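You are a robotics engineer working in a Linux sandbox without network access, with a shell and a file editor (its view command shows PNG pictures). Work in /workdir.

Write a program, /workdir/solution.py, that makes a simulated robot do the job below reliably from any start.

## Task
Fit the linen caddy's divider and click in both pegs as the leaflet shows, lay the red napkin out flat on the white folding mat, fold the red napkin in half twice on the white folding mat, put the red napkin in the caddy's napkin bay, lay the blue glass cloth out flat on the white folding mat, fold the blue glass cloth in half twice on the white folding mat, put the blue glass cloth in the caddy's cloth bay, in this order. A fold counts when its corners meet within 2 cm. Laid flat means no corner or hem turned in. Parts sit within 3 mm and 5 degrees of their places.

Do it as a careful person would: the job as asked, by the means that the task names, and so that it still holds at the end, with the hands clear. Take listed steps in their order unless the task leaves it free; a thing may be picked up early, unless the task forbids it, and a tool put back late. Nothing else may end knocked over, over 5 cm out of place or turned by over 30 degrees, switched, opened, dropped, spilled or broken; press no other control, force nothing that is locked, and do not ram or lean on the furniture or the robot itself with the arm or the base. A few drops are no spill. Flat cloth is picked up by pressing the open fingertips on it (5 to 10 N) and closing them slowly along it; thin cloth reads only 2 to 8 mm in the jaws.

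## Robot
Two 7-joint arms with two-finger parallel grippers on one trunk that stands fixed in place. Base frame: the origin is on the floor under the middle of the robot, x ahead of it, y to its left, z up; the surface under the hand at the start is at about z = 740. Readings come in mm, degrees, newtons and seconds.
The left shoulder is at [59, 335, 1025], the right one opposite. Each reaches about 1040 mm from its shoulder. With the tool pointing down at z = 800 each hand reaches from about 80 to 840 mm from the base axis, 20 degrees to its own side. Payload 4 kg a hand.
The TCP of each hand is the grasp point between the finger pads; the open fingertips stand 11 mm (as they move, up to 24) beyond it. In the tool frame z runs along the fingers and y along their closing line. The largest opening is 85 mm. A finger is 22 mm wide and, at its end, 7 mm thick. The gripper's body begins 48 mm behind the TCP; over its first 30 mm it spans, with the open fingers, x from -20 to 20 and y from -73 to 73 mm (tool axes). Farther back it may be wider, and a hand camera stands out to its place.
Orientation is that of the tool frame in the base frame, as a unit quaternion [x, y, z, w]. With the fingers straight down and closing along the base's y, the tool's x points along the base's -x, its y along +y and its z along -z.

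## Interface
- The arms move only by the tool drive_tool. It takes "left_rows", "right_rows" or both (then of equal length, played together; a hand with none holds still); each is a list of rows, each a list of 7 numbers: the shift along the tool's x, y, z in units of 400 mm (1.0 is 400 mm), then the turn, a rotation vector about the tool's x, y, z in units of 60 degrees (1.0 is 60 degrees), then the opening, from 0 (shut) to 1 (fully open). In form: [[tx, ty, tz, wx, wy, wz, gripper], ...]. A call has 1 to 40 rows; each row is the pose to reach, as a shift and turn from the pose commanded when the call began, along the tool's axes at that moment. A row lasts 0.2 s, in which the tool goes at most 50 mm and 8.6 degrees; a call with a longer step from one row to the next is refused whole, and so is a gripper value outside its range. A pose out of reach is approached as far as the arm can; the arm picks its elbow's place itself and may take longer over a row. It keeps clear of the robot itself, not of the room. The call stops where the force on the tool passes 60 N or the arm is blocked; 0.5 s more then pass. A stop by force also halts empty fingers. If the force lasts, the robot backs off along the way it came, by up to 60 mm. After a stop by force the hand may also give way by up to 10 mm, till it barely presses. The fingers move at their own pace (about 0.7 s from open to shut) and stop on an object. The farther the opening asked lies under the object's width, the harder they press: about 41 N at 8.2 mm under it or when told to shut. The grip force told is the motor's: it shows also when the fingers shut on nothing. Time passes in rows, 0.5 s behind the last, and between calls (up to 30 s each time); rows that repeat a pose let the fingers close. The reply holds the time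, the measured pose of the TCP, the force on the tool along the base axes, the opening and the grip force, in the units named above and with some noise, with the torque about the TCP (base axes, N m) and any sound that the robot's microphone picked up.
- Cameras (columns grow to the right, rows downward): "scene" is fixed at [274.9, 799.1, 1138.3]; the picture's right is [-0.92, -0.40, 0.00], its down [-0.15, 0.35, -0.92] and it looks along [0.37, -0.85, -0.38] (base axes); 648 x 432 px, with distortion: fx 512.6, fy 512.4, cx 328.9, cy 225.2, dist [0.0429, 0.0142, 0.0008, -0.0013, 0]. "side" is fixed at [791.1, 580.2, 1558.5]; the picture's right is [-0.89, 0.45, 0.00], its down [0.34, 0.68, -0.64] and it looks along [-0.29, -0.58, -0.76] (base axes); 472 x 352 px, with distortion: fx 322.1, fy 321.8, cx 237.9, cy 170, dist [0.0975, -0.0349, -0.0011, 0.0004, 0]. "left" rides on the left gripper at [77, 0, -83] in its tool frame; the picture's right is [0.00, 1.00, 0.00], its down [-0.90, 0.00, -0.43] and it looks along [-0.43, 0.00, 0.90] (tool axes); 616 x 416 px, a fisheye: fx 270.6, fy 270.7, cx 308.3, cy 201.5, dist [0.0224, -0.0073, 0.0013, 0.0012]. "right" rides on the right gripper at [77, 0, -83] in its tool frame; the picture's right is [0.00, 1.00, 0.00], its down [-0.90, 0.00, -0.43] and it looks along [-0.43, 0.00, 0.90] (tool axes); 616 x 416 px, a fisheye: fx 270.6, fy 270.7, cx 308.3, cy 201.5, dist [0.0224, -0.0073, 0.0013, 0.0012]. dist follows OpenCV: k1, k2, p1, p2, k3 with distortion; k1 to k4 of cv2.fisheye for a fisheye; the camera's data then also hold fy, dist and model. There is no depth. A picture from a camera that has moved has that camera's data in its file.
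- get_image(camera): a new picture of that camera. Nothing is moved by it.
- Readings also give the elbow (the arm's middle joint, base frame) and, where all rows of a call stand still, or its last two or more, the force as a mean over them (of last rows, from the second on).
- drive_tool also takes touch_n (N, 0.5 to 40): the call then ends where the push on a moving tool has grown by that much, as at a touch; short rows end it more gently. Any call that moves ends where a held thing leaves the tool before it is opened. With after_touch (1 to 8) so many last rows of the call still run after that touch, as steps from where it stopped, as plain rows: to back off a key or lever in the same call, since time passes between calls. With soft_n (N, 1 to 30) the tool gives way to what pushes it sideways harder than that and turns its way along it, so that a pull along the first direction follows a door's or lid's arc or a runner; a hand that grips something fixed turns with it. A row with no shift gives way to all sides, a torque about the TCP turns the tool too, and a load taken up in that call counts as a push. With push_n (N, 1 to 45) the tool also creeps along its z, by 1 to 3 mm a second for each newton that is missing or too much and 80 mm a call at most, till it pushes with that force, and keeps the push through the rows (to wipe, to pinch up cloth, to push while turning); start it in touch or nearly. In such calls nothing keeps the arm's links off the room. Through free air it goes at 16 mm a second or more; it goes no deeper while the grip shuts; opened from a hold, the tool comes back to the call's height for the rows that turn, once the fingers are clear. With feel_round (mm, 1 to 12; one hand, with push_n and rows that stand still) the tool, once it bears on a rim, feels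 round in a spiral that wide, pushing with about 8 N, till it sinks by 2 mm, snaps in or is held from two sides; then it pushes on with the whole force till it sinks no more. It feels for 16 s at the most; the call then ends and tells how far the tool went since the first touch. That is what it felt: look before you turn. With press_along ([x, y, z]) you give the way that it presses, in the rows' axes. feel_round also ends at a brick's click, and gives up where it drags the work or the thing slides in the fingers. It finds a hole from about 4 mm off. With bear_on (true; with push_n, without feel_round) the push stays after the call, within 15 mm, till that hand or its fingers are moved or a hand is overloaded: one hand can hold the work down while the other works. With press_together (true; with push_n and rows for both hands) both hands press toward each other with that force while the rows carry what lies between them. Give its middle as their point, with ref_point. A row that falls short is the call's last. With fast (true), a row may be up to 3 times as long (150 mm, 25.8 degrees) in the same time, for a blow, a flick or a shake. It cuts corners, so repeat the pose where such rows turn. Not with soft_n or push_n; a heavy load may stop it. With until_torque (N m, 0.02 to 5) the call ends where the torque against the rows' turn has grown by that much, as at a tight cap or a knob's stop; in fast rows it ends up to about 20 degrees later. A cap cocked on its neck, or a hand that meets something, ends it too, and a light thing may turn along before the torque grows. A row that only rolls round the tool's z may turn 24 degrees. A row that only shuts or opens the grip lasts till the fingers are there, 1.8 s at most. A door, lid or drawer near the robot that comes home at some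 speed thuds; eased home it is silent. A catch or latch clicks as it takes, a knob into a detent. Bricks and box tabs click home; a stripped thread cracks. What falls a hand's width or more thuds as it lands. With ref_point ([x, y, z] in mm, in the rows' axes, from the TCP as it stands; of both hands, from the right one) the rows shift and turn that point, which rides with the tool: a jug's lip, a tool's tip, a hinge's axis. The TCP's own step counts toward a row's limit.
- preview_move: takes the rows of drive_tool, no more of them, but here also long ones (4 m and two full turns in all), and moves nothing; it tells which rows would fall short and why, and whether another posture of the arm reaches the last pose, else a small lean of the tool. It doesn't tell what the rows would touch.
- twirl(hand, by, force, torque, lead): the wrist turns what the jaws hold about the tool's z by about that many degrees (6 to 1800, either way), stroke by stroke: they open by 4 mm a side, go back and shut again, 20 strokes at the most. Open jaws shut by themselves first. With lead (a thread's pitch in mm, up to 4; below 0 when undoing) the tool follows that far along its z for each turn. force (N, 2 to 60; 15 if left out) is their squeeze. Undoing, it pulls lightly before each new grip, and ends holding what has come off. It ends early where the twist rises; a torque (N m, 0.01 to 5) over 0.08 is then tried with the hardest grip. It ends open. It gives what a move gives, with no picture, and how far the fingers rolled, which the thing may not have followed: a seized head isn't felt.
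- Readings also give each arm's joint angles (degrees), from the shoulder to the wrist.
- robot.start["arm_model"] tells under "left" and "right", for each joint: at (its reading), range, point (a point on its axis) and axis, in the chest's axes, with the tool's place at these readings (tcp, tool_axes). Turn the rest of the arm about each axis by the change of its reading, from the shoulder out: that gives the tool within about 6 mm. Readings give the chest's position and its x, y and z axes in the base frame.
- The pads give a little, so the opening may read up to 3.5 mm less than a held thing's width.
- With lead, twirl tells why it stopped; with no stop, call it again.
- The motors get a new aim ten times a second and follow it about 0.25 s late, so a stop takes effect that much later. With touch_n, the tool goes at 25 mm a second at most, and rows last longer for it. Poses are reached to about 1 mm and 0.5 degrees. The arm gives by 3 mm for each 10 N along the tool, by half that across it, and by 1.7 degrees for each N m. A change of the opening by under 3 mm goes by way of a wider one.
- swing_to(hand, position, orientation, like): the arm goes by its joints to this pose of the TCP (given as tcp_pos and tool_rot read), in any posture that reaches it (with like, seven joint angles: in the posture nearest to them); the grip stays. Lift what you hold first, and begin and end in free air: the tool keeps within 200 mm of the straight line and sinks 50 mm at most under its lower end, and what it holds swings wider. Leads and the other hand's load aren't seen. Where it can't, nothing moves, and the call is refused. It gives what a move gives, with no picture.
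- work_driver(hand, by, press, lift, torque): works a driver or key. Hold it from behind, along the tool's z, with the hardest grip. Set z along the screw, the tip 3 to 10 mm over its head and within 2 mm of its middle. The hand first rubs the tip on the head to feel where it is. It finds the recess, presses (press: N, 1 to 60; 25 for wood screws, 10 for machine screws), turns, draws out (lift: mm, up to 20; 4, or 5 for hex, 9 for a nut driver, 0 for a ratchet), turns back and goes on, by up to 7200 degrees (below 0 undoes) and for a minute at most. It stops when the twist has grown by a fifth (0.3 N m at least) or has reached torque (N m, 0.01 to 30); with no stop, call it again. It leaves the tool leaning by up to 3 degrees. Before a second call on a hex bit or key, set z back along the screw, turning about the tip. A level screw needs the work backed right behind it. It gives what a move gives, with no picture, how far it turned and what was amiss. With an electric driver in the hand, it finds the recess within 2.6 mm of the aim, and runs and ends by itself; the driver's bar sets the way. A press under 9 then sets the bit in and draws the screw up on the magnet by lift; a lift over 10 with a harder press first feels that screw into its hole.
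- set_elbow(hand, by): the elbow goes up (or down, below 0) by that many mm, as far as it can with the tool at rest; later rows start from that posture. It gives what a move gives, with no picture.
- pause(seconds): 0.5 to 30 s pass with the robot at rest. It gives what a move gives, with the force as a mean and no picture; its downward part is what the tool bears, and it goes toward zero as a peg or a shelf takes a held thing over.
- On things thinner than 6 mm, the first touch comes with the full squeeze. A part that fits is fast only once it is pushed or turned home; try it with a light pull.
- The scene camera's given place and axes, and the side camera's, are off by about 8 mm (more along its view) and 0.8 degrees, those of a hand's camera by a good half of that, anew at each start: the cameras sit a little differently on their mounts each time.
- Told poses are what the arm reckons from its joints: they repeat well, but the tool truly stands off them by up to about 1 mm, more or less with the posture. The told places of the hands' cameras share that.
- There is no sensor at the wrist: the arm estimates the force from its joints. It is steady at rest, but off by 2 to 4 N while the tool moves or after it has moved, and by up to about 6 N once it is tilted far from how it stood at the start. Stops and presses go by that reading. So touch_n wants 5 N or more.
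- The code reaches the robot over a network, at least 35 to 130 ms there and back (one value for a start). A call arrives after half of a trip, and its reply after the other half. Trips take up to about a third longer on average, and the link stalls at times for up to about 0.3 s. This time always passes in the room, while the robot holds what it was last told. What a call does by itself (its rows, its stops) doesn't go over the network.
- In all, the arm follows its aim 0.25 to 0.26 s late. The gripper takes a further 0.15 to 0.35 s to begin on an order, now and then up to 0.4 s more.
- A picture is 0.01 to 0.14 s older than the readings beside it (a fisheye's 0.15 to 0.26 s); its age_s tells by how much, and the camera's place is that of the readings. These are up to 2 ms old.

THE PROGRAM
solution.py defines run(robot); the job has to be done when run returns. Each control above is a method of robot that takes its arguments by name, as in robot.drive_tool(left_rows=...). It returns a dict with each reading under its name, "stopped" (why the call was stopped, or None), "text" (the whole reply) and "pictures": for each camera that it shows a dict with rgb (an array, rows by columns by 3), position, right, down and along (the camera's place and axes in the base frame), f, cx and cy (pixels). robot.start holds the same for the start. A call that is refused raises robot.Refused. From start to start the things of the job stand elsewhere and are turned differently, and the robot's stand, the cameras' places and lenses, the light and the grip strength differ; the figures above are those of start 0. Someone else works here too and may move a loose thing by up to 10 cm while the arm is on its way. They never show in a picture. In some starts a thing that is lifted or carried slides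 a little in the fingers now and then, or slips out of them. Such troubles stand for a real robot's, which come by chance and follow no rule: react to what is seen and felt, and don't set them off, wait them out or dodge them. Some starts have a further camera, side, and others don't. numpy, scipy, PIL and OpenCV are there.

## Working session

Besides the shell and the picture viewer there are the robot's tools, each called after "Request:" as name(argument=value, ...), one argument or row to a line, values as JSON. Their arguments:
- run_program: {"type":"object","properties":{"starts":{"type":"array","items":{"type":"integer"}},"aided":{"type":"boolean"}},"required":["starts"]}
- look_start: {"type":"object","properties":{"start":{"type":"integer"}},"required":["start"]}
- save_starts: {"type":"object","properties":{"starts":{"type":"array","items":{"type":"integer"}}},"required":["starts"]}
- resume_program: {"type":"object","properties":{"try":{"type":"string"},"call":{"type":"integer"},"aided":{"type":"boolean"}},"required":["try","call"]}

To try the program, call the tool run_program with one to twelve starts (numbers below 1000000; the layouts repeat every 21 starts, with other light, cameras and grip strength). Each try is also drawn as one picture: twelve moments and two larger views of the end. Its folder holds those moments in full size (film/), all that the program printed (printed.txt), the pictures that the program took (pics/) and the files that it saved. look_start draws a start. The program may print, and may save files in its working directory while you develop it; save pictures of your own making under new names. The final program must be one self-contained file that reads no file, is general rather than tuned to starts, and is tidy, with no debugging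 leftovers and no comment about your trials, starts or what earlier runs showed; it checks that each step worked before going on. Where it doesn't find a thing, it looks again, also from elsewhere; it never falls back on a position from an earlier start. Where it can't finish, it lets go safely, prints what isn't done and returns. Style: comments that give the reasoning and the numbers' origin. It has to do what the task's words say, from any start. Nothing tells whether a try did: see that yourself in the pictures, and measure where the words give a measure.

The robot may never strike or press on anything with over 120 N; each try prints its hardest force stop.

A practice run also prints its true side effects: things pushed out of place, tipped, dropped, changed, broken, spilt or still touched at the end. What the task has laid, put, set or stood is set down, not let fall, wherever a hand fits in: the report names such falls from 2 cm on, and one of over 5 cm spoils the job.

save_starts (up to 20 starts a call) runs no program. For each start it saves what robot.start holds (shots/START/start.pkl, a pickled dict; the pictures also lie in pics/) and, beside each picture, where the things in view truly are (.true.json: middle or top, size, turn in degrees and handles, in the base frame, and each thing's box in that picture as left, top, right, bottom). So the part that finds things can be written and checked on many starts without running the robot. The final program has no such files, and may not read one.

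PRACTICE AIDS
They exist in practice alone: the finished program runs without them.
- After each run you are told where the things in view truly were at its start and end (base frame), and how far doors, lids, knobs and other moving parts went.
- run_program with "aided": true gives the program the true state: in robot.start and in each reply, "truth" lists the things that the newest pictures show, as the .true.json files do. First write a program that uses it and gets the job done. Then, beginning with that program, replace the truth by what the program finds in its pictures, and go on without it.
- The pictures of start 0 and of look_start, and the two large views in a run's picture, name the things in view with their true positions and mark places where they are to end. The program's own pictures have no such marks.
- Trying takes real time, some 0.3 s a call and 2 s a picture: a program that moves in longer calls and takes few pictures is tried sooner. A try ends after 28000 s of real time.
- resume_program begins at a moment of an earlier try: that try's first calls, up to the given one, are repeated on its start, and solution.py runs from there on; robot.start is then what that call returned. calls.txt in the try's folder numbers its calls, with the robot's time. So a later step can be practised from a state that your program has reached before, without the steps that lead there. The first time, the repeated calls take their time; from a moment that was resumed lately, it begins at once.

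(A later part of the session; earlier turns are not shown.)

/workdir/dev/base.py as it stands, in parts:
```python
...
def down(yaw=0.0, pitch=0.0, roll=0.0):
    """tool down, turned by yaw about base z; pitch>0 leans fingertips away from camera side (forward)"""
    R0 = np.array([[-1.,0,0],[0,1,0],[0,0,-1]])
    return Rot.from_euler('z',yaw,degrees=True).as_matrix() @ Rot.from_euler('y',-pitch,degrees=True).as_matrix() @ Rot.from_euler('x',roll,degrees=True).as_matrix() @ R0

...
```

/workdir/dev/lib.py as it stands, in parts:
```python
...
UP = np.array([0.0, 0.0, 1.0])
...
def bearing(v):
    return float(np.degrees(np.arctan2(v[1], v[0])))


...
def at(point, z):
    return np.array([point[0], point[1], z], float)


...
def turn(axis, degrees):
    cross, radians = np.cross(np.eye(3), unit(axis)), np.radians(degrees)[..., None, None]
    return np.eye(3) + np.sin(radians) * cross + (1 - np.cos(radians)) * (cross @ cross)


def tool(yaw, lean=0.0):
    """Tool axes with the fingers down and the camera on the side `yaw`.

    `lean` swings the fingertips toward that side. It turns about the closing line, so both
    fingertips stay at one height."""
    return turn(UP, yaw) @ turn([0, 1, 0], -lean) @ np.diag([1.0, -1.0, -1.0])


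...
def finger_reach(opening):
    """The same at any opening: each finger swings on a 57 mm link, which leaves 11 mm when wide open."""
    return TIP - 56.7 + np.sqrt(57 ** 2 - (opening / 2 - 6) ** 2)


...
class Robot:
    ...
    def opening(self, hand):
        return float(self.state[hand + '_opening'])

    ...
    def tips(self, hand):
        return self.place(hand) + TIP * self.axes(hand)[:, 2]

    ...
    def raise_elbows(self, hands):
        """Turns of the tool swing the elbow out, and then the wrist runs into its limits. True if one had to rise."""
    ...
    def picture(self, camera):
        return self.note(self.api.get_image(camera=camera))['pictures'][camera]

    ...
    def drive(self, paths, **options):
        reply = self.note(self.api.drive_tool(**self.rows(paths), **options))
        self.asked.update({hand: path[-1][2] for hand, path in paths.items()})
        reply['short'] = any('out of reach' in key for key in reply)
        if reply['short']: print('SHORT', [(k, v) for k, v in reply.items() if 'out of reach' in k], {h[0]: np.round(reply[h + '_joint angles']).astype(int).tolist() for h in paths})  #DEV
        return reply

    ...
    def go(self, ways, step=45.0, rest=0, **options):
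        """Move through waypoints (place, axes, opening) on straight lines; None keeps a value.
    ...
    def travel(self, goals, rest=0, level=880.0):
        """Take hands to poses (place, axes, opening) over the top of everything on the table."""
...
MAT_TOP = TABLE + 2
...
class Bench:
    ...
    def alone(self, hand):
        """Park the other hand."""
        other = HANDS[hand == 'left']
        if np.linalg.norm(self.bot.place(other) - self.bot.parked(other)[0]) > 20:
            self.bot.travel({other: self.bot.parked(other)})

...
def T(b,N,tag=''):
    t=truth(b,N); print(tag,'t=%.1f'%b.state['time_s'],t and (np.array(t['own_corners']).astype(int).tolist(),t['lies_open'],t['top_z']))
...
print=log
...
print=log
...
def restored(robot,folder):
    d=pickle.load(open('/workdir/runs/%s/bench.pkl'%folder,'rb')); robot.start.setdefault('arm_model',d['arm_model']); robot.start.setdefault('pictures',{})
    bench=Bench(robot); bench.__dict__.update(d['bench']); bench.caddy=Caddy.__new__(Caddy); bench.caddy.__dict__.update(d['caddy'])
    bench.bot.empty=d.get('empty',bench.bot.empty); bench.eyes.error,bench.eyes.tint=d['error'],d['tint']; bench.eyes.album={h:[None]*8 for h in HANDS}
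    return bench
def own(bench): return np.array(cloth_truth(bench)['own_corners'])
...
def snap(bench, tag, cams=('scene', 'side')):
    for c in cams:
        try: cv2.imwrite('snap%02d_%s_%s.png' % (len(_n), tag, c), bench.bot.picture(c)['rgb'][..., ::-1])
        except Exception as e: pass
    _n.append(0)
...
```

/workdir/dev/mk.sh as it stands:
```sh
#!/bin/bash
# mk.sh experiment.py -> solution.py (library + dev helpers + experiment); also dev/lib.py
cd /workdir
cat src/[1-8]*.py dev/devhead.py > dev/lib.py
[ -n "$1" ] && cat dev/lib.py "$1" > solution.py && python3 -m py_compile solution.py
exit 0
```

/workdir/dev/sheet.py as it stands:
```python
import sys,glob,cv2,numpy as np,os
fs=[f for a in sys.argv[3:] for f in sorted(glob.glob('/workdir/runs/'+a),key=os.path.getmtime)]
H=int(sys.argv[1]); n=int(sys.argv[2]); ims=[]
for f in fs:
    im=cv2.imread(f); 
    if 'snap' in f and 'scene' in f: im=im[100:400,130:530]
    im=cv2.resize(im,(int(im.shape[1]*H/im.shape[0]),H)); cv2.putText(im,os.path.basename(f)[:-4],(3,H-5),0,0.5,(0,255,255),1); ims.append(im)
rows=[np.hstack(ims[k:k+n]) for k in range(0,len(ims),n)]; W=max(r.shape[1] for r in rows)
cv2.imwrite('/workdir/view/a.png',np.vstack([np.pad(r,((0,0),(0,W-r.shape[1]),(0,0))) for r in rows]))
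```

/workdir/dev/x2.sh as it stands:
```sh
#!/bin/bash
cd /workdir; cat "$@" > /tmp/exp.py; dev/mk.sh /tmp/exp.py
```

```bash
cd /workdir; cat > dev/e56.py <<'E'
def scoop_pose(edge, inward, facing, s, z, pitch, opening):
    axes = turn(np.cross(UP, inward), pitch) @ tool(bearing(inward) + 90 * facing)
    across = axes[:, 1] * np.sign(axes[:, 1] @ inward)
    return at(edge + s * inward, MAT_TOP + z) + opening / 2 * across - finger_reach(opening) * axes[:, 2], axes, opening
def run(robot):
    bench = restored(robot, '050_start1504'); bench.colour = 'blue'; x, y = bench.mat_axes.T[:2]; bot = bench.bot; h = 'right'
    bench.alone(h)
    V = {1: (7, [(3, 7), (5, 13), (9, 18), (14, 21)], [(19, 15, -4), (24, 6, -4)]),
         2: (7, [(3, 7), (5, 13), (9, 18), (14, 21)], [(15, 21, -12), (16, 19, -20), (20, 13, -24), (25, 7, -24), (27, 5, -14), (28, 5, -6)]),
         3: (10, [(5, 5), (10, 11), (15, 17), (20, 24)], [(21, 24, -12), (22, 22, -20), (26, 15, -24), (31, 8, -24), (33, 5, -14), (33, 5, -6)])}
    for ks, inward, v in (((1, 2), -x, 1), ((0, 3), x, 2), ((1, 2), -x, 2), ((0, 3), x, 3), ((1, 2), -x, 3)):
        bot.picture('scene'); C = own(bench)[list(ks)]; edge = at(C[(C @ inward).argmin()], MAT_TOP); edge += y * ((C @ y).max() + 10 - edge @ y)
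        facing = 1 if np.cross(inward, -y)[2] > 0 else -1; W = 40
        pose = lambda s, z, pitch=-5, opening=W: scoop_pose(edge, inward, facing, s, z, pitch, opening)
        def rel(tag):
            d = own(bench)[list(ks)] - edge; ax = bot.axes(h); t = bot.tips(h) - bot.opening(h) / 2 * ax[:, 1] * np.sign(ax[:, 1] @ inward) - edge
            print('   %-8s top %s bottom %s | finger s %.0f z %.1f open %.1f' % (tag, *[[int(round(q @ a)) for a in (inward, y, UP)] for q in d], t @ inward, t[2], bot.opening(h)))
        print('variant', v, ks); a, arc, down = V[v]
        bot.travel({h: pose(-7, 30)}, level=830, rest=1); bot.raise_elbows([h]); bot.go({h: [pose(-7, 4)]}, step=20, rest=1); rel('start')
        bot.drive({h: [pose(s, 4 + 0.3 * (k % 2)) for k, s in enumerate(np.r_[-7, -7, -7, -7, np.linspace(-7, a, 6)[1:], a])]}, push_n=5); rel('pushed')
        for part in (arc[:2], arc[2:]): bot.drive({h: [pose(a + s, z) for s, z in part]}); rel('arc')
        bot.drive({h: [pose(a + s, z, p) for s, z, p in down]}); rel('down'); snap(bench, 'down', (h,))
        s, z, p = down[-1]
        bot.drive({h: [pose(a + s, z + 0.3 * (k % 2), p, o) for k, o in enumerate((30, 20, 10, 0, 0, 0))]}); rel('shut')
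        bot.go({h: [pose(a + s, 25, p, 0), pose(22, 5, p, 0)]}, step=12); bot.drive({h: [pose(s, z, p, 30) for s, z in ((20, 5), (10, 5), (-5, 5), (-8, 5), (-8, 25))]}); rel('left')
E
dev/x2.sh dev/e56.py
```

```text
(no output)
```

Request:
resume_program(
  try="056_start1504",
  call=86,
  aided=true,
)

```text
start 1504: the program crashed; ended at 248 s after 19 calls; force stops 0; side effects: glass cloth is still touched; picture: runs/068_start1504/film.png
truly, at the start (base frame, mm): caddy divider middle [687.0, -114.0, 779.0], turned -94.0 degrees; red marker peg middle [701.0, -278.0, 754.0], turned -161.0 degrees; blue marker peg middle [741.0, -220.0, 754.0], turned 173.0 degrees; red napkin middle [398.0, -428.0, 759.0], its own corners [[420.0, -440.0, 741.0], [323.0, -348.0, 741.0], [317.0, -392.0, 741.0], [392.0, -476.0, 741.0]], 25% lying open; white folding mat top [448.0, -135.0, 742.0], turned 90.0 degrees; caddy's napkin bay top [389.0, 153.0, 744.0], turned 90.0 degrees; blue glass cloth middle [541.0, -562.0, 762.0], its own corners [[471.0, -561.0, 743.0], [511.0, -624.0, 741.0], [593.0, -614.0, 741.0], [527.0, -540.0, 741.0]], 23% lying open; caddy's cloth bay top [585.0, 153.0, 744.0], turned 90.0 degrees; linen caddy middle [487.0, 166.0, 760.0], turned 0.0 degrees; parts holder middle [670.0, -112.0, 754.0], turned -94.0 degrees
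truly, at the end (base frame, mm): caddy divider middle [687.0, -114.0, 779.0], turned -94.0 degrees; red marker peg middle [701.0, -278.0, 754.0], turned -161.0 degrees; blue marker peg middle [741.0, -220.0, 754.0], turned 173.0 degrees; red napkin middle [398.0, -428.0, 759.0], its own corners [[420.0, -440.0, 741.0], [322.0, -348.0, 741.0], [317.0, -392.0, 741.0], [392.0, -476.0, 741.0]], 26% lying open; white folding mat top [448.0, -135.0, 742.0], turned 90.0 degrees; caddy's napkin bay top [389.0, 153.0, 744.0], turned 90.0 degrees; blue glass cloth middle [454.0, -142.0, 747.0], its own corners [[355.0, -243.0, 743.0], [586.0, -198.0, 766.0], [588.0, -208.0, 743.0], [337.0, -202.0, 765.0]], 48% lying open; caddy's cloth bay top [585.0, 153.0, 744.0], turned 90.0 degrees; brown mailer right inner wall middle [412.0, 552.0, 741.0], turned to 0.0 degrees (shut 90.0, open 0.0); test strip case middle [514.0, 445.0, 748.0], turned 5.0 degrees; brown mailer right wall top middle [412.0, 589.0, 741.0], turned to 0.0 degrees (shut 90.0, open 0.0); descaler carton middle [389.0, 440.0, 749.0], turned -4.0 degrees; brown mailer right outer wall middle [412.0, 627.0, 741.0], turned to -0.0 degrees (shut 90.0, open 0.0); brown mailer right back ear middle [499.0, 641.0, 741.0], turned to 0.0 degrees (shut 90.0, open 0.0); brown mailer right lid wing middle [587.0, 648.0, 741.0], turned to 0.0 degrees (shut 90.0, open 0.0); brown mailer right front ear middle [325.0, 641.0, 741.0], turned to -0.0 degrees (shut 90.0, open 0.0)
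truly, parts that move: brown mailer right inner wall turns from 90 (shut) to 0 (open) degrees: 0 at the start, 0 to 0 on the way, 0 at the end; brown mailer right wall top turns from 90 (shut) to 0 (open) degrees: 0 at the start, 0 to 0 on the way, 0 at the end; brown mailer right outer wall turns from 90 (shut) to 0 (open) degrees: -0 at the start, -0 to -0 on the way, -0 at the end; brown mailer right back ear turns from 90 (shut) to 0 (open) degrees: 0 at the start, 0 to 0 on the way, 0 at the end; brown mailer right lid wing turns from 90 (shut) to 0 (open) degrees: 0 at the start, 0 to 0 on the way, 0 at the end; brown mailer right front ear turns from 90 (shut) to 0 (open) degrees: -0 at the start, -0 to -0 on the way, -0 at the end
Traceback (most recent call last):
  File "solution.py", line 2091, in run
    bot.drive({h: [pose(a + s, z, p) for s, z, p in down]}); rel('down'); snap(bench, 'down', (h,))
    ~~~~~~~~~^^^^^^^^^^^^^^^^^^^^^^^^^^^^^^^^^^^^^^^^^^^^^^
  File "solution.py", line 330, in drive
    reply = self.note(self.api.drive_tool(**self.rows(paths), **options))
                      ~~~~~~~~~~~~~~~~~~~^^^^^^^^^^^^^^^^^^^^^^^^^^^^^^^
Refused: row 5 steps farther than a row can; nothing moved
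```

```bash
cd /workdir; cut -c1-200 runs/068*/log.txt; python3 dev/sheet.py 300 3 '068*/snap*'
```

```text
variant 1 (1, 2)
   elbow right 23 dt 1.4 [25, 50, 21, 81, -20, 58, -89]
   start    top [5, -10, 3] bottom [0, -12, 1] | finger s -7 z 2.2 open 40.0
   pushed   top [13, -12, 7] bottom [4, -11, 1] | finger s 3 z 0.1 open 40.3
   arc      top [18, -11, 21] bottom [20, -10, 7] | finger s 17 z 6.4 open 40.0
   arc      top [22, -5, 35] bottom [21, -10, 18] | finger s 21 z 19.4 open 40.0
   down     top [41, 20, 21] bottom [1, -10, 1] | finger s 31 z 4.7 open 40.0
   shut     top [31, 16, 24] bottom [1, -10, 1] | finger s 30 z 6.3 open 1.9
   left     top [3, 0, 24] bottom [1, -10, 1] | finger s -8 z 24.5 open 30.1
variant 2 (0, 3)
   start    top [10, -43, 2] bottom [-1, -10, 5] | finger s -6 z 2.7 open 40.0
   pushed   top [17, -44, 2] bottom [4, -10, 6] | finger s 3 z -0.3 open 40.3
   arc      top [26, -48, 6] bottom [16, -10, 16] | finger s 16 z 9.9 open 40.0
   arc      top [44, -52, 1] bottom [26, -11, 23] | finger s 21 z 19.4 open 40.0
```

```bash
cd /workdir; wc -l src/*.py dev/*.py | tail -80; cat src/10_geometry.py src/20_motion.py
```

```text
    25 dev/e23.py
    11 dev/e24.py
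    27 dev/e25.py
     8 dev/e26.py
    44 dev/e27.py
    11 dev/e28.py
    13 dev/e29.py
    31 dev/e3.py
    16 dev/e30.py
    19 dev/e31.py
    35 dev/e32.py
    40 dev/e33.py
    30 dev/e34.py
    27 dev/e35.py
     5 dev/e36.py
    36 dev/e37.py
    28 dev/e38.py
    16 dev/e39.py
    11 dev/e4.py
    19 dev/e40.py
    21 dev/e41.py
    61 dev/e42.py
    52 dev/e43.py
    66 dev/e44.py
    52 dev/e45.py
    53 dev/e46.py
    61 dev/e47.py
    74 dev/e48.py
    90 dev/e49.py
     9 dev/e5.py
   115 dev/e50.py
    33 dev/e51.py
    45 dev/e52.py
     4 dev/e53.py
    23 dev/e54.py
     5 dev/e55.py
    25 dev/e56.py
    14 dev/e6.py
    21 dev/e7.py
    11 dev/e8.py
    10 dev/e9.py
    71 dev/f1.py
    95 dev/f2.py
    87 dev/f3.py
    34 dev/f4.py
    44 dev/fake.py
    24 dev/fing.py
    16 dev/folds.py
    11 dev/k0.py
  2069 dev/lib.py
    10 dev/looks.py
    15 dev/mont.py
    12 dev/ov.py
    44 dev/prim.py
    39 dev/prim2.py
    66 dev/prim3.py
    14 dev/rows.py
    10 dev/rows2.py
    10 dev/shear.py
     9 dev/sheet.py
    16 dev/t1.py
    19 dev/t10.py
    19 dev/t11.py
    12 dev/t12.py
    13 dev/t13.py
     8 dev/t14.py
     7 dev/t15.py
    15 dev/t2.py
    11 dev/t3.py
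    14 dev/t4.py
    29 dev/t5.py
    15 dev/t6.py
    16 dev/t7.py
    12 dev/t8.py
     9 dev/t9.py
    16 dev/tab.py
    21 dev/tf.py
    13 dev/tf2.py
    13 dev/truths.py
  6729 total
import collections
import itertools

import numpy as np
import cv2
from scipy import ndimage, optimize
from scipy.spatial.transform import Rotation

HANDS = ('left', 'right')
UP = np.array([0.0, 0.0, 1.0])


# ---------------------------------------------------------------- geometry

def unit(v):
    v = np.asarray(v, float)
    return v / (np.linalg.norm(v, axis=-1, keepdims=True) + 1e-12)


def heading(degrees):
    """Level unit vector; 0 is straight ahead, 90 is the robot's left."""
    return np.array([np.cos(np.radians(degrees)), np.sin(np.radians(degrees)), 0.0])


def bearing(v):
    return float(np.degrees(np.arctan2(v[1], v[0])))


def wrap(degrees, period=360.0):
    return (degrees + period / 2) % period - period / 2


def at(point, z):
    return np.array([point[0], point[1], z], float)


def grid(*values):
    return np.stack(np.meshgrid(*values, indexing='ij'), -1).reshape(-1, len(values)).astype(float)


def length(v):
    return np.linalg.norm(v, axis=-1)


def angle(a, b):
    return np.degrees(np.arccos(np.clip((unit(a) * unit(b)).sum(-1), -1, 1)))


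def turn(axis, degrees):
    cross, radians = np.cross(np.eye(3), unit(axis)), np.radians(degrees)[..., None, None]
    return np.eye(3) + np.sin(radians) * cross + (1 - np.cos(radians)) * (cross @ cross)


def tool(yaw, lean=0.0):
    """Tool axes with the fingers down and the camera on the side `yaw`.

    `lean` swings the fingertips toward that side. It turns about the closing line, so both
    fingertips stay at one height."""
    return turn(UP, yaw) @ turn([0, 1, 0], -lean) @ np.diag([1.0, -1.0, -1.0])


def leaning(yaw, lean):
    """Like tool(), with the fingertips swung along a level vector whose length is in degrees."""
    return Rotation.from_rotvec(np.radians(np.cross(lean, UP))).as_matrix() @ tool(yaw)


def yaw_and_lean(axes):
    """The inverse of leaning()."""
    level = at(axes[:, 2], 0)
    lean = unit(level) * np.degrees(np.arctan2(np.linalg.norm(level), -axes[2, 2]))
    return bearing(Rotation.from_rotvec(np.radians(np.cross(UP, lean))).apply(axes[:, 0])), lean


def project(cam, points):
    """Pixels at which a camera shows points of the base frame."""
    d = np.asarray(points, float) - cam['position']
    x, y, z = d @ cam['right'], d @ cam['down'], d @ cam['along']
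    k = cam['dist']
    if cam['model'] == 'fisheye':
        r = np.hypot(x, y) + 1e-9
        t = np.arctan2(r, z)
        t2 = t * t
        s = t * (1 + t2 * (k[0] + t2 * (k[1] + t2 * (k[2] + t2 * k[3])))) / r
        u, v = x * s, y * s
    else:
        z = np.maximum(z, 1e-3)
        x, y = np.clip(x / z, -2, 2), np.clip(y / z, -2, 2)
        r2 = x * x + y * y
        s = 1 + r2 * (k[0] + r2 * (k[1] + r2 * k[4]))
        u = x * s + 2 * k[2] * x * y + k[3] * (r2 + 2 * x * x)
        v = y * s + k[2] * (r2 + 2 * y * y) + 2 * k[3] * x * y
    return np.stack([cam['f'] * u + cam['cx'], cam['fy'] * v + cam['cy']], -1)


def rays(cam, pixels):
    """Unit directions in the base frame along which pixels look."""
    pixels = np.asarray(pixels, float)
    flat = pixels.reshape(-1, 2)
    x, y = (flat[:, 0] - cam['cx']) / cam['f'], (flat[:, 1] - cam['cy']) / cam['fy']
    k = cam['dist']
    if cam['model'] == 'fisheye':
        r = np.hypot(x, y) + 1e-12
        t = r
        for _ in range(6):
            t2 = t * t
            t = r / (1 + t2 * (k[0] + t2 * (k[1] + t2 * (k[2] + t2 * k[3]))))
        d = np.stack([np.sin(t) * x / r, np.sin(t) * y / r, np.cos(t)], -1)
    else:
        q = cv2.undistortPoints(np.stack([x, y], -1)[:, None], np.eye(3), np.array(k, float))[:, 0]
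        d = unit(np.c_[q, np.ones(len(q))])
    return (d @ np.array([cam['right'], cam['down'], cam['along']])).reshape(*pixels.shape[:-1], 3)


def on_level(cam, pixels, z):
    """Where pixels meet the level plane at height z."""
    d = rays(cam, pixels)
    return cam['position'] + d * ((z - cam['position'][2]) / np.minimum(d[..., 2], -1e-3))[..., None]


# ---------------------------------------------------------------- arms

TIP = 23.5  # the fingertips' distance beyond the TCP at openings up to 40 mm
CAMERA = np.array([77.0, 0.0, -83.0])  # a hand camera's place in its tool frame


def finger_reach(opening):
    """The same at any opening: each finger swings on a 57 mm link, which leaves 11 mm when wide open."""
    return TIP - 56.7 + np.sqrt(57 ** 2 - (opening / 2 - 6) ** 2)


class Setback(Exception):
    """A step went wrong; the hands let go, and it is tried again from a new look."""


class Unreached(Setback):
    """An arm can't go the way that was asked."""


def clearance(place, axes, opening, obstacles):
    """The least distance from the hand to obstacles, given as (one end, other end, radius, top)."""
    gap = opening / 2
    sections = [(11, gap, TIP), (11, gap + 7, TIP), (11, gap + 8, 10), (12, gap + 9, 2), (12, gap + 10, -5), (16, gap + 18, -12),
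                (18, gap + 22, -20), (19, gap + 27, -33), (20, gap + 32, -48), (20, 0, -48), (38, 45, -78), (38, 0, -78)]
    points = np.array([(a * x, b * y, z) for x, y, z in sections for a in (-1, 1) for b in (-1, 1)]
                      + [CAMERA + (x, y, z) for x in (-14, 14) for y in (-20, 20) for z in (-14, 14)])
    points = points @ np.swapaxes(axes, -1, -2) + place[..., None, :]
    least = np.full(place.shape[:-1], np.inf)
    for one, other, radius, top in obstacles:
        line, offsets = (other - one)[:2], (points - one)[..., :2]
        share = np.clip(offsets @ line / (line @ line + 1e-9), 0, 1)
        beside = length(offsets - share[..., None] * line) - radius
        least = np.minimum(least, np.maximum(beside, points[..., 2] - top).min(-1))
    return least


class ArmModel:
    """The joint chain of robot.start['arm_model'], used to judge reach and to name postures."""

    def __init__(self, model, chest, chest_axes):
        axes = np.array(chest_axes, float).T
        self.points = np.array(model['point']) @ axes.T + chest
        self.axes = unit(np.array(model['axis']) @ axes.T)
        self.rest = np.array(model['at'], float)
        self.limits = np.array(model['range'], float)
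        self.tcp = axes @ model['tcp'] + chest
        self.tool = axes @ np.array(model['tool_axes']).T
        self.shoulder = at(self.points[0], self.points[1][2])
        self.upper = np.linalg.norm(self.points[3] - self.points[1])
        self.fore = np.linalg.norm(self.points[5] - self.points[3])
        self.hand = np.linalg.norm(self.tcp - self.points[5])

    def forward(self, angles):
        """Tool place, tool axes and Jacobian (mm and radians) at these joint angles."""
        rot, shift, points, axes = np.eye(3), np.zeros(3), [], []
        steps = Rotation.from_rotvec(self.axes * np.radians(angles - self.rest)[:, None]).as_matrix()
        for point, axis, step in zip(self.points, self.axes, steps):
            points.append(rot @ point + shift)
            axes.append(rot @ axis)
            shift = shift + rot @ (point - step @ point)
            rot = rot @ step
        tcp = rot @ self.tcp + shift
        return tcp, rot @ self.tool, np.r_[np.cross(axes, tcp - np.array(points)).T, np.array(axes).T]

    def posture(self, place, axes):
        """Elbow-up joint angles for a pose: the posture with the most room to every joint limit."""
        way = bearing(place - self.hand * axes[:, 2] - self.shoulder)
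        angles = np.array([way * self.axes[0][2], 40.0, 0.0, 80.0, 0.0, 50.0, 0.0])
        weight = np.array([1, 1, 1, 300, 300, 300.0])
        for _ in range(60):
            tcp, rot, jacobian = self.forward(angles)
            miss = np.r_[place - tcp, Rotation.from_matrix(axes @ rot.T).as_rotvec()] * weight
            if np.linalg.norm(miss) < 0.5:
                break
            jacobian = jacobian * weight[:, None]
            jacobian[:, 2] = 0  # the upper arm doesn't roll, which keeps the elbow on top
            step = np.degrees(jacobian.T @ np.linalg.solve(jacobian @ jacobian.T + 400 * np.eye(6), miss))
            angles = np.clip(angles + step * min(1, 25 / np.abs(step).max()), *self.limits.T)
        return angles

    def elbow(self, wrist):
        """Where the elbow is when it stays on top."""
        span, line = length(wrist - self.shoulder)[..., None], unit(wrist - self.shoulder)
        along = np.clip((self.upper ** 2 - self.fore ** 2 + span ** 2) / (2 * span), -self.upper, self.upper)
        return self.shoulder + along * line + np.sqrt(self.upper ** 2 - along ** 2) * unit(UP - line[..., 2:] * line)

    def wrist(self, place, axes):
        """The wrist's place and the angles of its three joints, the first of them without its sign."""
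        wrist = place - self.hand * axes[..., 2]
        forearm = wrist - self.elbow(wrist)
        hinge = np.cross(axes[..., 2], forearm)
        return (wrist, angle(hinge, np.cross(wrist - self.shoulder, UP)), angle(forearm, axes[..., 2]),
                np.degrees(np.arctan2((hinge * axes[..., 0]).sum(-1), (hinge * axes[..., 1]).sum(-1))))

    def slack(self, place, axes):
        """How comfortably poses are reached, in mm (a degree counts as 3 mm); below 0 they aren't."""
        wrist, twist, bend, roll = self.wrist(place, axes)
        span, trunk = length(wrist - self.shoulder), np.hypot(wrist[..., 0], np.maximum(wrist[..., 2] - self.shoulder[2], 0))
        ahead = ((self.elbow(wrist) - self.shoulder) * unit((wrist - self.shoulder) * [1, 1, 0])).sum(-1)
        # The elbow's limit of 145 degrees leaves a span of 245 mm, an upright upper arm and a straight
        # wrist are singular, and the two roll joints end at 175 degrees.
        return np.minimum.reduce([self.upper + self.fore - 10 - span, span - 265, trunk - 200, ahead - 50, 3 * (112 - bend),
                                  3 * (bend - 20), 3 * (160 - np.abs(roll)), 3 * (120 - twist)])

    def balls(self, place, axes):
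        """The arm at a pose as balls (x, y, z, radius): fingers, knuckles, camera, hand and links."""
        hand = np.array([(0, 20, 10, 14), (0, -20, 10, 14), (0, 32, -35, 22), (0, -32, -35, 22), (*CAMERA, 25)]
                        + [(0, 0, -z, 45) for z in range(100, 311, 70)], float)
        hand[:, :3] = hand[:, :3] @ axes.T + place
        elbow = self.elbow(hand[-1, :3])
        links = np.r_[np.linspace(hand[-1, :3], elbow, 6), np.linspace(elbow, self.shoulder, 7)]
        return np.r_[hand, np.insert(links, 3, 48, axis=1)]

    def outward(self, place):
        return unit(at(np.asarray(place) - self.shoulder, 0))

    def unwound(self, yaw, place):
        """A yaw as the last joint has to reach it: its dead zone is with the camera toward the shoulder."""
        way = bearing(self.outward(place))
        return way + wrap(yaw - way)

    def eased(self, points, axes, ahead=0.0):
        """These axes, leaned as little as it takes to bring the spot `ahead` of the TCP to all of the points."""
        leans = np.arange(-48, 49, 4.0)
        turned = turn(np.cross(self.outward(points[-1]), UP), leans) @ axes
        slack = np.min([self.slack(point - ahead * turned[..., 2], turned) for point in points], 0)
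        return turned[np.argmax(np.minimum(slack, 5) - 0.2 * np.abs(leans))]

    def easy(self, point, yaw, ahead=0.0, liked=0.0):
        """The pose nearest to upright that brings the spot `ahead` of the TCP to a point with room to spare."""
        def pose(lean):
            axes = leaning(yaw, lean * self.outward(point))
            return point - ahead * axes[:, 2], axes
        return pose(max(np.arange(-45, 66, 3.0), key=lambda a: min(self.slack(*pose(a)), 25) - 0.1 * abs(a - liked)))


class Robot:
    """The robot's controls in terms of poses in the base frame; openings are in mm."""

    FULL = 85.0

    def __init__(self, robot):
        self.api = robot
        self.state = dict(robot.start)
        chest = np.array(self.state['chest position'], float)
        self.arm = {h: ArmModel(self.state['arm_model'][h], chest, self.state['chest axes']) for h in HANDS}
        self.asked = {h: min(self.FULL, self.opening(h)) for h in HANDS}
        self.empty = {h: 0.0 for h in HANDS}  # what the jaws read when shut on nothing

    def place(self, hand):
        return np.array(self.state[hand + '_tcp_pos'], float)

    def axes(self, hand):
        return Rotation.from_quat(self.state[hand + '_tool_rot']).as_matrix()

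    def opening(self, hand):
        return float(self.state[hand + '_opening'])

    def force(self, hand):
        return np.array(self.state[hand + '_contact_force'], float)

    def tips(self, hand):
        return self.place(hand) + TIP * self.axes(hand)[:, 2]

    def holding(self, hand, least=0.45):
        """Cloth that is about to slide out adds 0.7 mm to what empty jaws read, a whole layer 1.5 mm."""
        return self.asked[hand] == 0 and self.opening(hand) > self.empty[hand] + least

    def gap(self, left, right):
        """The room between the two arms at these poses."""
        a, b = self.arm['left'].balls(*left[:2]), self.arm['right'].balls(*right[:2])
        return (length(a[:, None, :3] - b[:, :3]) - a[:, 3:] - b[:, 3]).min()

    def note(self, reply):
        self.state.update(reply)
        return reply

    def pause(self, seconds):
        return self.note(self.api.pause(seconds=seconds))

    def raise_elbows(self, hands):
        """Turns of the tool swing the elbow out, and then the wrist runs into its limits. True if one had to rise."""
        sunk = {h: self.arm[h].elbow(self.place(h) - self.arm[h].hand * self.axes(h)[:, 2])[2] - self.state[h + '_elbow'][2] for h in hands}
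        for hand in hands:
            if sunk[hand] > 20:
                t0 = self.state['time_s']  #DEV
                self.note(self.api.set_elbow(hand=hand, by=float(sunk[hand])))
                print('   elbow', hand, round(sunk[hand]), 'dt %.1f' % (self.state['time_s'] - t0), np.round(self.state[hand + '_joint angles']).astype(int).tolist())  #DEV
        return max(sunk.values()) > 20

    def picture(self, camera):
        return self.note(self.api.get_image(camera=camera))['pictures'][camera]

    def rows(self, paths):
        """drive_tool's rows for lists of (place, axes, opening), for one hand or both together."""
        rows = {}
        for hand, path in paths.items():
            place, axes = self.place(hand), self.axes(hand)
            rows[hand + '_rows'] = [[*(axes.T @ (p - place) / 400).tolist(),
                                     *(np.degrees(Rotation.from_matrix(axes.T @ r).as_rotvec()) / 60).tolist(),
                                     float(np.clip((width or 0) / self.FULL, 0, 1))] for p, r, width in path]
        return rows

    def reaches(self, paths):
        """Whether the robot itself finds that these poses can be passed in turn."""
        reply = self.api.preview_move(**self.rows(paths))
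        if 'every row is in reach' not in reply['text']: print('  PREVIEW', reply['text'][:260].replace('\n', ' | '))  #DEV
        return 'every row is in reach' in reply['text']

    def drive(self, paths, **options):
        reply = self.note(self.api.drive_tool(**self.rows(paths), **options))
        self.asked.update({hand: path[-1][2] for hand, path in paths.items()})
        reply['short'] = any('out of reach' in key for key in reply)
        if reply['short']: print('SHORT', [(k, v) for k, v in reply.items() if 'out of reach' in k], {h[0]: np.round(reply[h + '_joint angles']).astype(int).tolist() for h in paths})  #DEV
        return reply

    @staticmethod
    def between(start, goal, count, arm=None):
        """Rows from one pose to the next. The yaw goes the short way, or as the last joint of `arm` allows."""
        (yaw0, lean0), (yaw1, lean1) = yaw_and_lean(start[1]), yaw_and_lean(goal[1])
        if arm is None or abs(wrap(yaw1 - yaw0)) < 30:
            yaw1 = yaw0 + wrap(yaw1 - yaw0)
        else:
            yaw0, yaw1 = arm.unwound(yaw0, start[0]), arm.unwound(yaw1, goal[0])
        return [(start[0] + (goal[0] - start[0]) * s, leaning(yaw0 + (yaw1 - yaw0) * s, lean0 + (lean1 - lean0) * s),
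                 goal[2]) for s in np.arange(1, count + 1) / count]

    @staticmethod
    def longest_row(start, rows, step):
        """The longest of these rows as a share of what a row may be (8.6 degrees, less a margin)."""
        return max(max(np.linalg.norm(b[0] - a[0]) / step, np.degrees(Rotation.from_matrix(a[1].T @ b[1]).magnitude()) / 8.2)
                   for a, b in zip([start] + rows, rows))

    def go(self, ways, step=45.0, rest=0, **options):
        """Move through waypoints (place, axes, opening) on straight lines; None keeps a value.

        Two hands pass their waypoints together. `rest` rows stand still at the end."""
        now = {h: self.pose(h) for h in ways}
        legs = []
        for leg in zip(*ways.values()):
            now = {h: tuple(old if new is None else new for old, new in zip(now[h], point))
                   for h, point in zip(ways, leg)}
            legs.append(now)
        raised = False
        while True:
            now = first = {h: self.pose(h) for h in ways}
            rows = []
            for index, goals in enumerate(legs):
                count = 1
                while True:
                    part = {h: self.between(now[h], goals[h], count) for h in ways}
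                    excess = max(self.longest_row(now[h], part[h], step) for h in ways)
                    if excess <= 1:
                        break
                    count = int(np.ceil(count * excess))
                rows += [(index, {h: part[h][k] for h in ways}) for k in range(count)]
                now = goals
            rows += rows[-1:] * rest
            # A call has 40 rows at most, and a turn vector is unique only below 180 degrees.
            count = next((k for k, (_, row) in enumerate(rows[:40]) if any(
                Rotation.from_matrix(first[h][1].T @ row[h][1]).magnitude() > np.radians(170) for h in ways)), 40)
            held = [h for h in HANDS if self.holding(h)]
            reply = self.drive({h: [row[h] for _, row in rows[:count]] for h in ways}, **options)
            if 'left the tool' in (reply['stopped'] or ''):
                # Cloth that only brushed the fingers ends a call too, so it is the jaws that tell.
                self.pause(0.7)
                if any(self.asked[h] == 0 and not self.holding(h) for h in held):
                    raise Setback('it slid from the fingers')
                print('  (left the tool, going on)')  #DEV
            elif reply['stopped'] and 'touch_n' not in options:
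                raise Setback(reply['stopped'])
            elif reply['short'] and any(length(self.place(h) - legs[-1][h][0]) > 6 for h in ways):
                if raised or not self.raise_elbows(ways):
                    raise Unreached('a pose is out of reach')
                raised = True
            elif count >= len(rows) or reply['stopped'] or reply['short']:
                return reply
            reached = min(range(len(rows[:count])), key=lambda k: sum(
                length(rows[k][1][h][0] - self.place(h)) + 100 * np.linalg.norm(rows[k][1][h][1] - self.axes(h)) for h in ways))
            legs = legs[rows[min(reached + 1, len(rows) - 1)][0]:]

    def move(self, hand, place=None, axes=None, opening=None, **options):
        place = None if place is None else np.asarray(place, float)
        return self.go({hand: [(place, axes, opening)]}, **options)

    def pose(self, hand):
        return self.place(hand), self.axes(hand), self.asked[hand]

    def route(self, hand, goal, level):
        """Waypoints up to a level, across and down to a goal, leaned as little as the arm's reach demands."""
        arm, start = self.arm[hand], self.pose(hand)
        goal = tuple(old if new is None else new for old, new in zip(start, goal))
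        first, last = ((at(place, max(place[2], level)), axes, opening) for place, axes, opening in (start, goal))
        return [(place, arm.eased([place], axes), opening)
                for place, axes, opening in [first] + self.between(first, last, 5, arm)] + [goal]

    def travel(self, goals, rest=0, level=880.0):
        """Take hands to poses (place, axes, opening) over the top of everything on the table."""
        routes = {h: self.route(h, goal, level) for h, goal in goals.items()}
        orders = [[tuple(routes)]] + [[HANDS[:1], HANDS[1:]], [HANDS[1:], HANDS[:1]]] * (len(routes) == 2)

        def room(order):
            now, least = {h: self.pose(h) for h in HANDS}, 35
            for hands, k in itertools.product(order, range(7)):
                now.update({h: routes[h][k] for h in hands})
                least = min(least, self.gap(now['left'], now['right']))
            return least

        try:
            if any(self.wound(h) for h in routes):
                raise Unreached('an arm is wound up')
            for hands in max(orders, key=room):
                self.go({h: routes[h] for h in hands}, rest=rest)
            return
        except Setback as trouble:
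            print('travel:', trouble)  #DEV
            if not isinstance(trouble, Unreached):
                raise
        # The straight way leads past a joint's end or the other arm, so each arm goes by its joints.
        for hand, route in routes.items():
            if self.place(hand)[2] < level:
                self.drive({hand: [(self.place(hand) + rise * UP, *self.pose(hand)[1:]) for rise in (40, 80, 120)]})
        for hand, route in routes.items():
            if not self.swing(hand, at(route[-2][0], max(route[-2][0][2], level + 60)), route[-2][1]):
                raise Setback('the %s arm finds no way' % hand)
        self.go({h: route[-1:] for h, route in routes.items()}, rest=rest)

    def wound(self, hand):
        """Whether the shoulder or the wrist has flipped over, which leaves their joints little room."""
        return np.abs(self.state[hand + '_joint angles'])[[0, 2, 4]].max() > 125

    def parked(self, hand):
        """A pose out to the hand's own side, clear of everything that the other arm does."""
        side = 1 if hand == 'left' else -1
        return np.array([470.0, side * 530, 960]), tool(side * 20, 10), None

    def viewing(self, hand, target, height, yaws=None, back=0.0):
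        """A pose whose camera looks at a target from `height`, from as little behind it as the arm allows."""
        arm = self.arm[hand]
        way = bearing(arm.outward(target))
        options = []
        for yaw in way + np.arange(-90, 91, 30) if yaws is None else yaws:
            for behind in back + np.arange(0, 1.1 * height, 20):
                # At a lean of 17 degrees, straight down lies in the middle of the picture's free part.
                axes = tool(yaw, 17 + np.degrees(np.arctan2(behind, height)))
                place = target + height * UP - behind * heading(yaw) - axes @ CAMERA
                options.append((min(arm.slack(place, axes), 20) - 0.05 * behind - 0.02 * abs(wrap(yaw - way)), place, axes))
        return (*max(options, key=lambda option: option[0])[1:], self.FULL)

    def push(self, hand, force, **options):
        """Push straight down from where the hand is."""
        return self.drive({hand: [self.pose(hand)] * 3}, push_n=force,
                          press_along=(self.axes(hand).T @ -UP).tolist(), **options)

    def swing(self, hand, place, axes):
        """Go by the joints into the elbow-up posture; False if the robot finds no way."""
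        try:
            self.note(self.api.swing_to(hand=hand, position=[float(v) for v in place],
                                        orientation=Rotation.from_matrix(axes).as_quat().tolist(),
                                        like=self.arm[hand].posture(np.asarray(place, float), axes).tolist()))
        except self.api.Refused as e:
            print('swing refused', e)  #DEV
            return False
        return True
```

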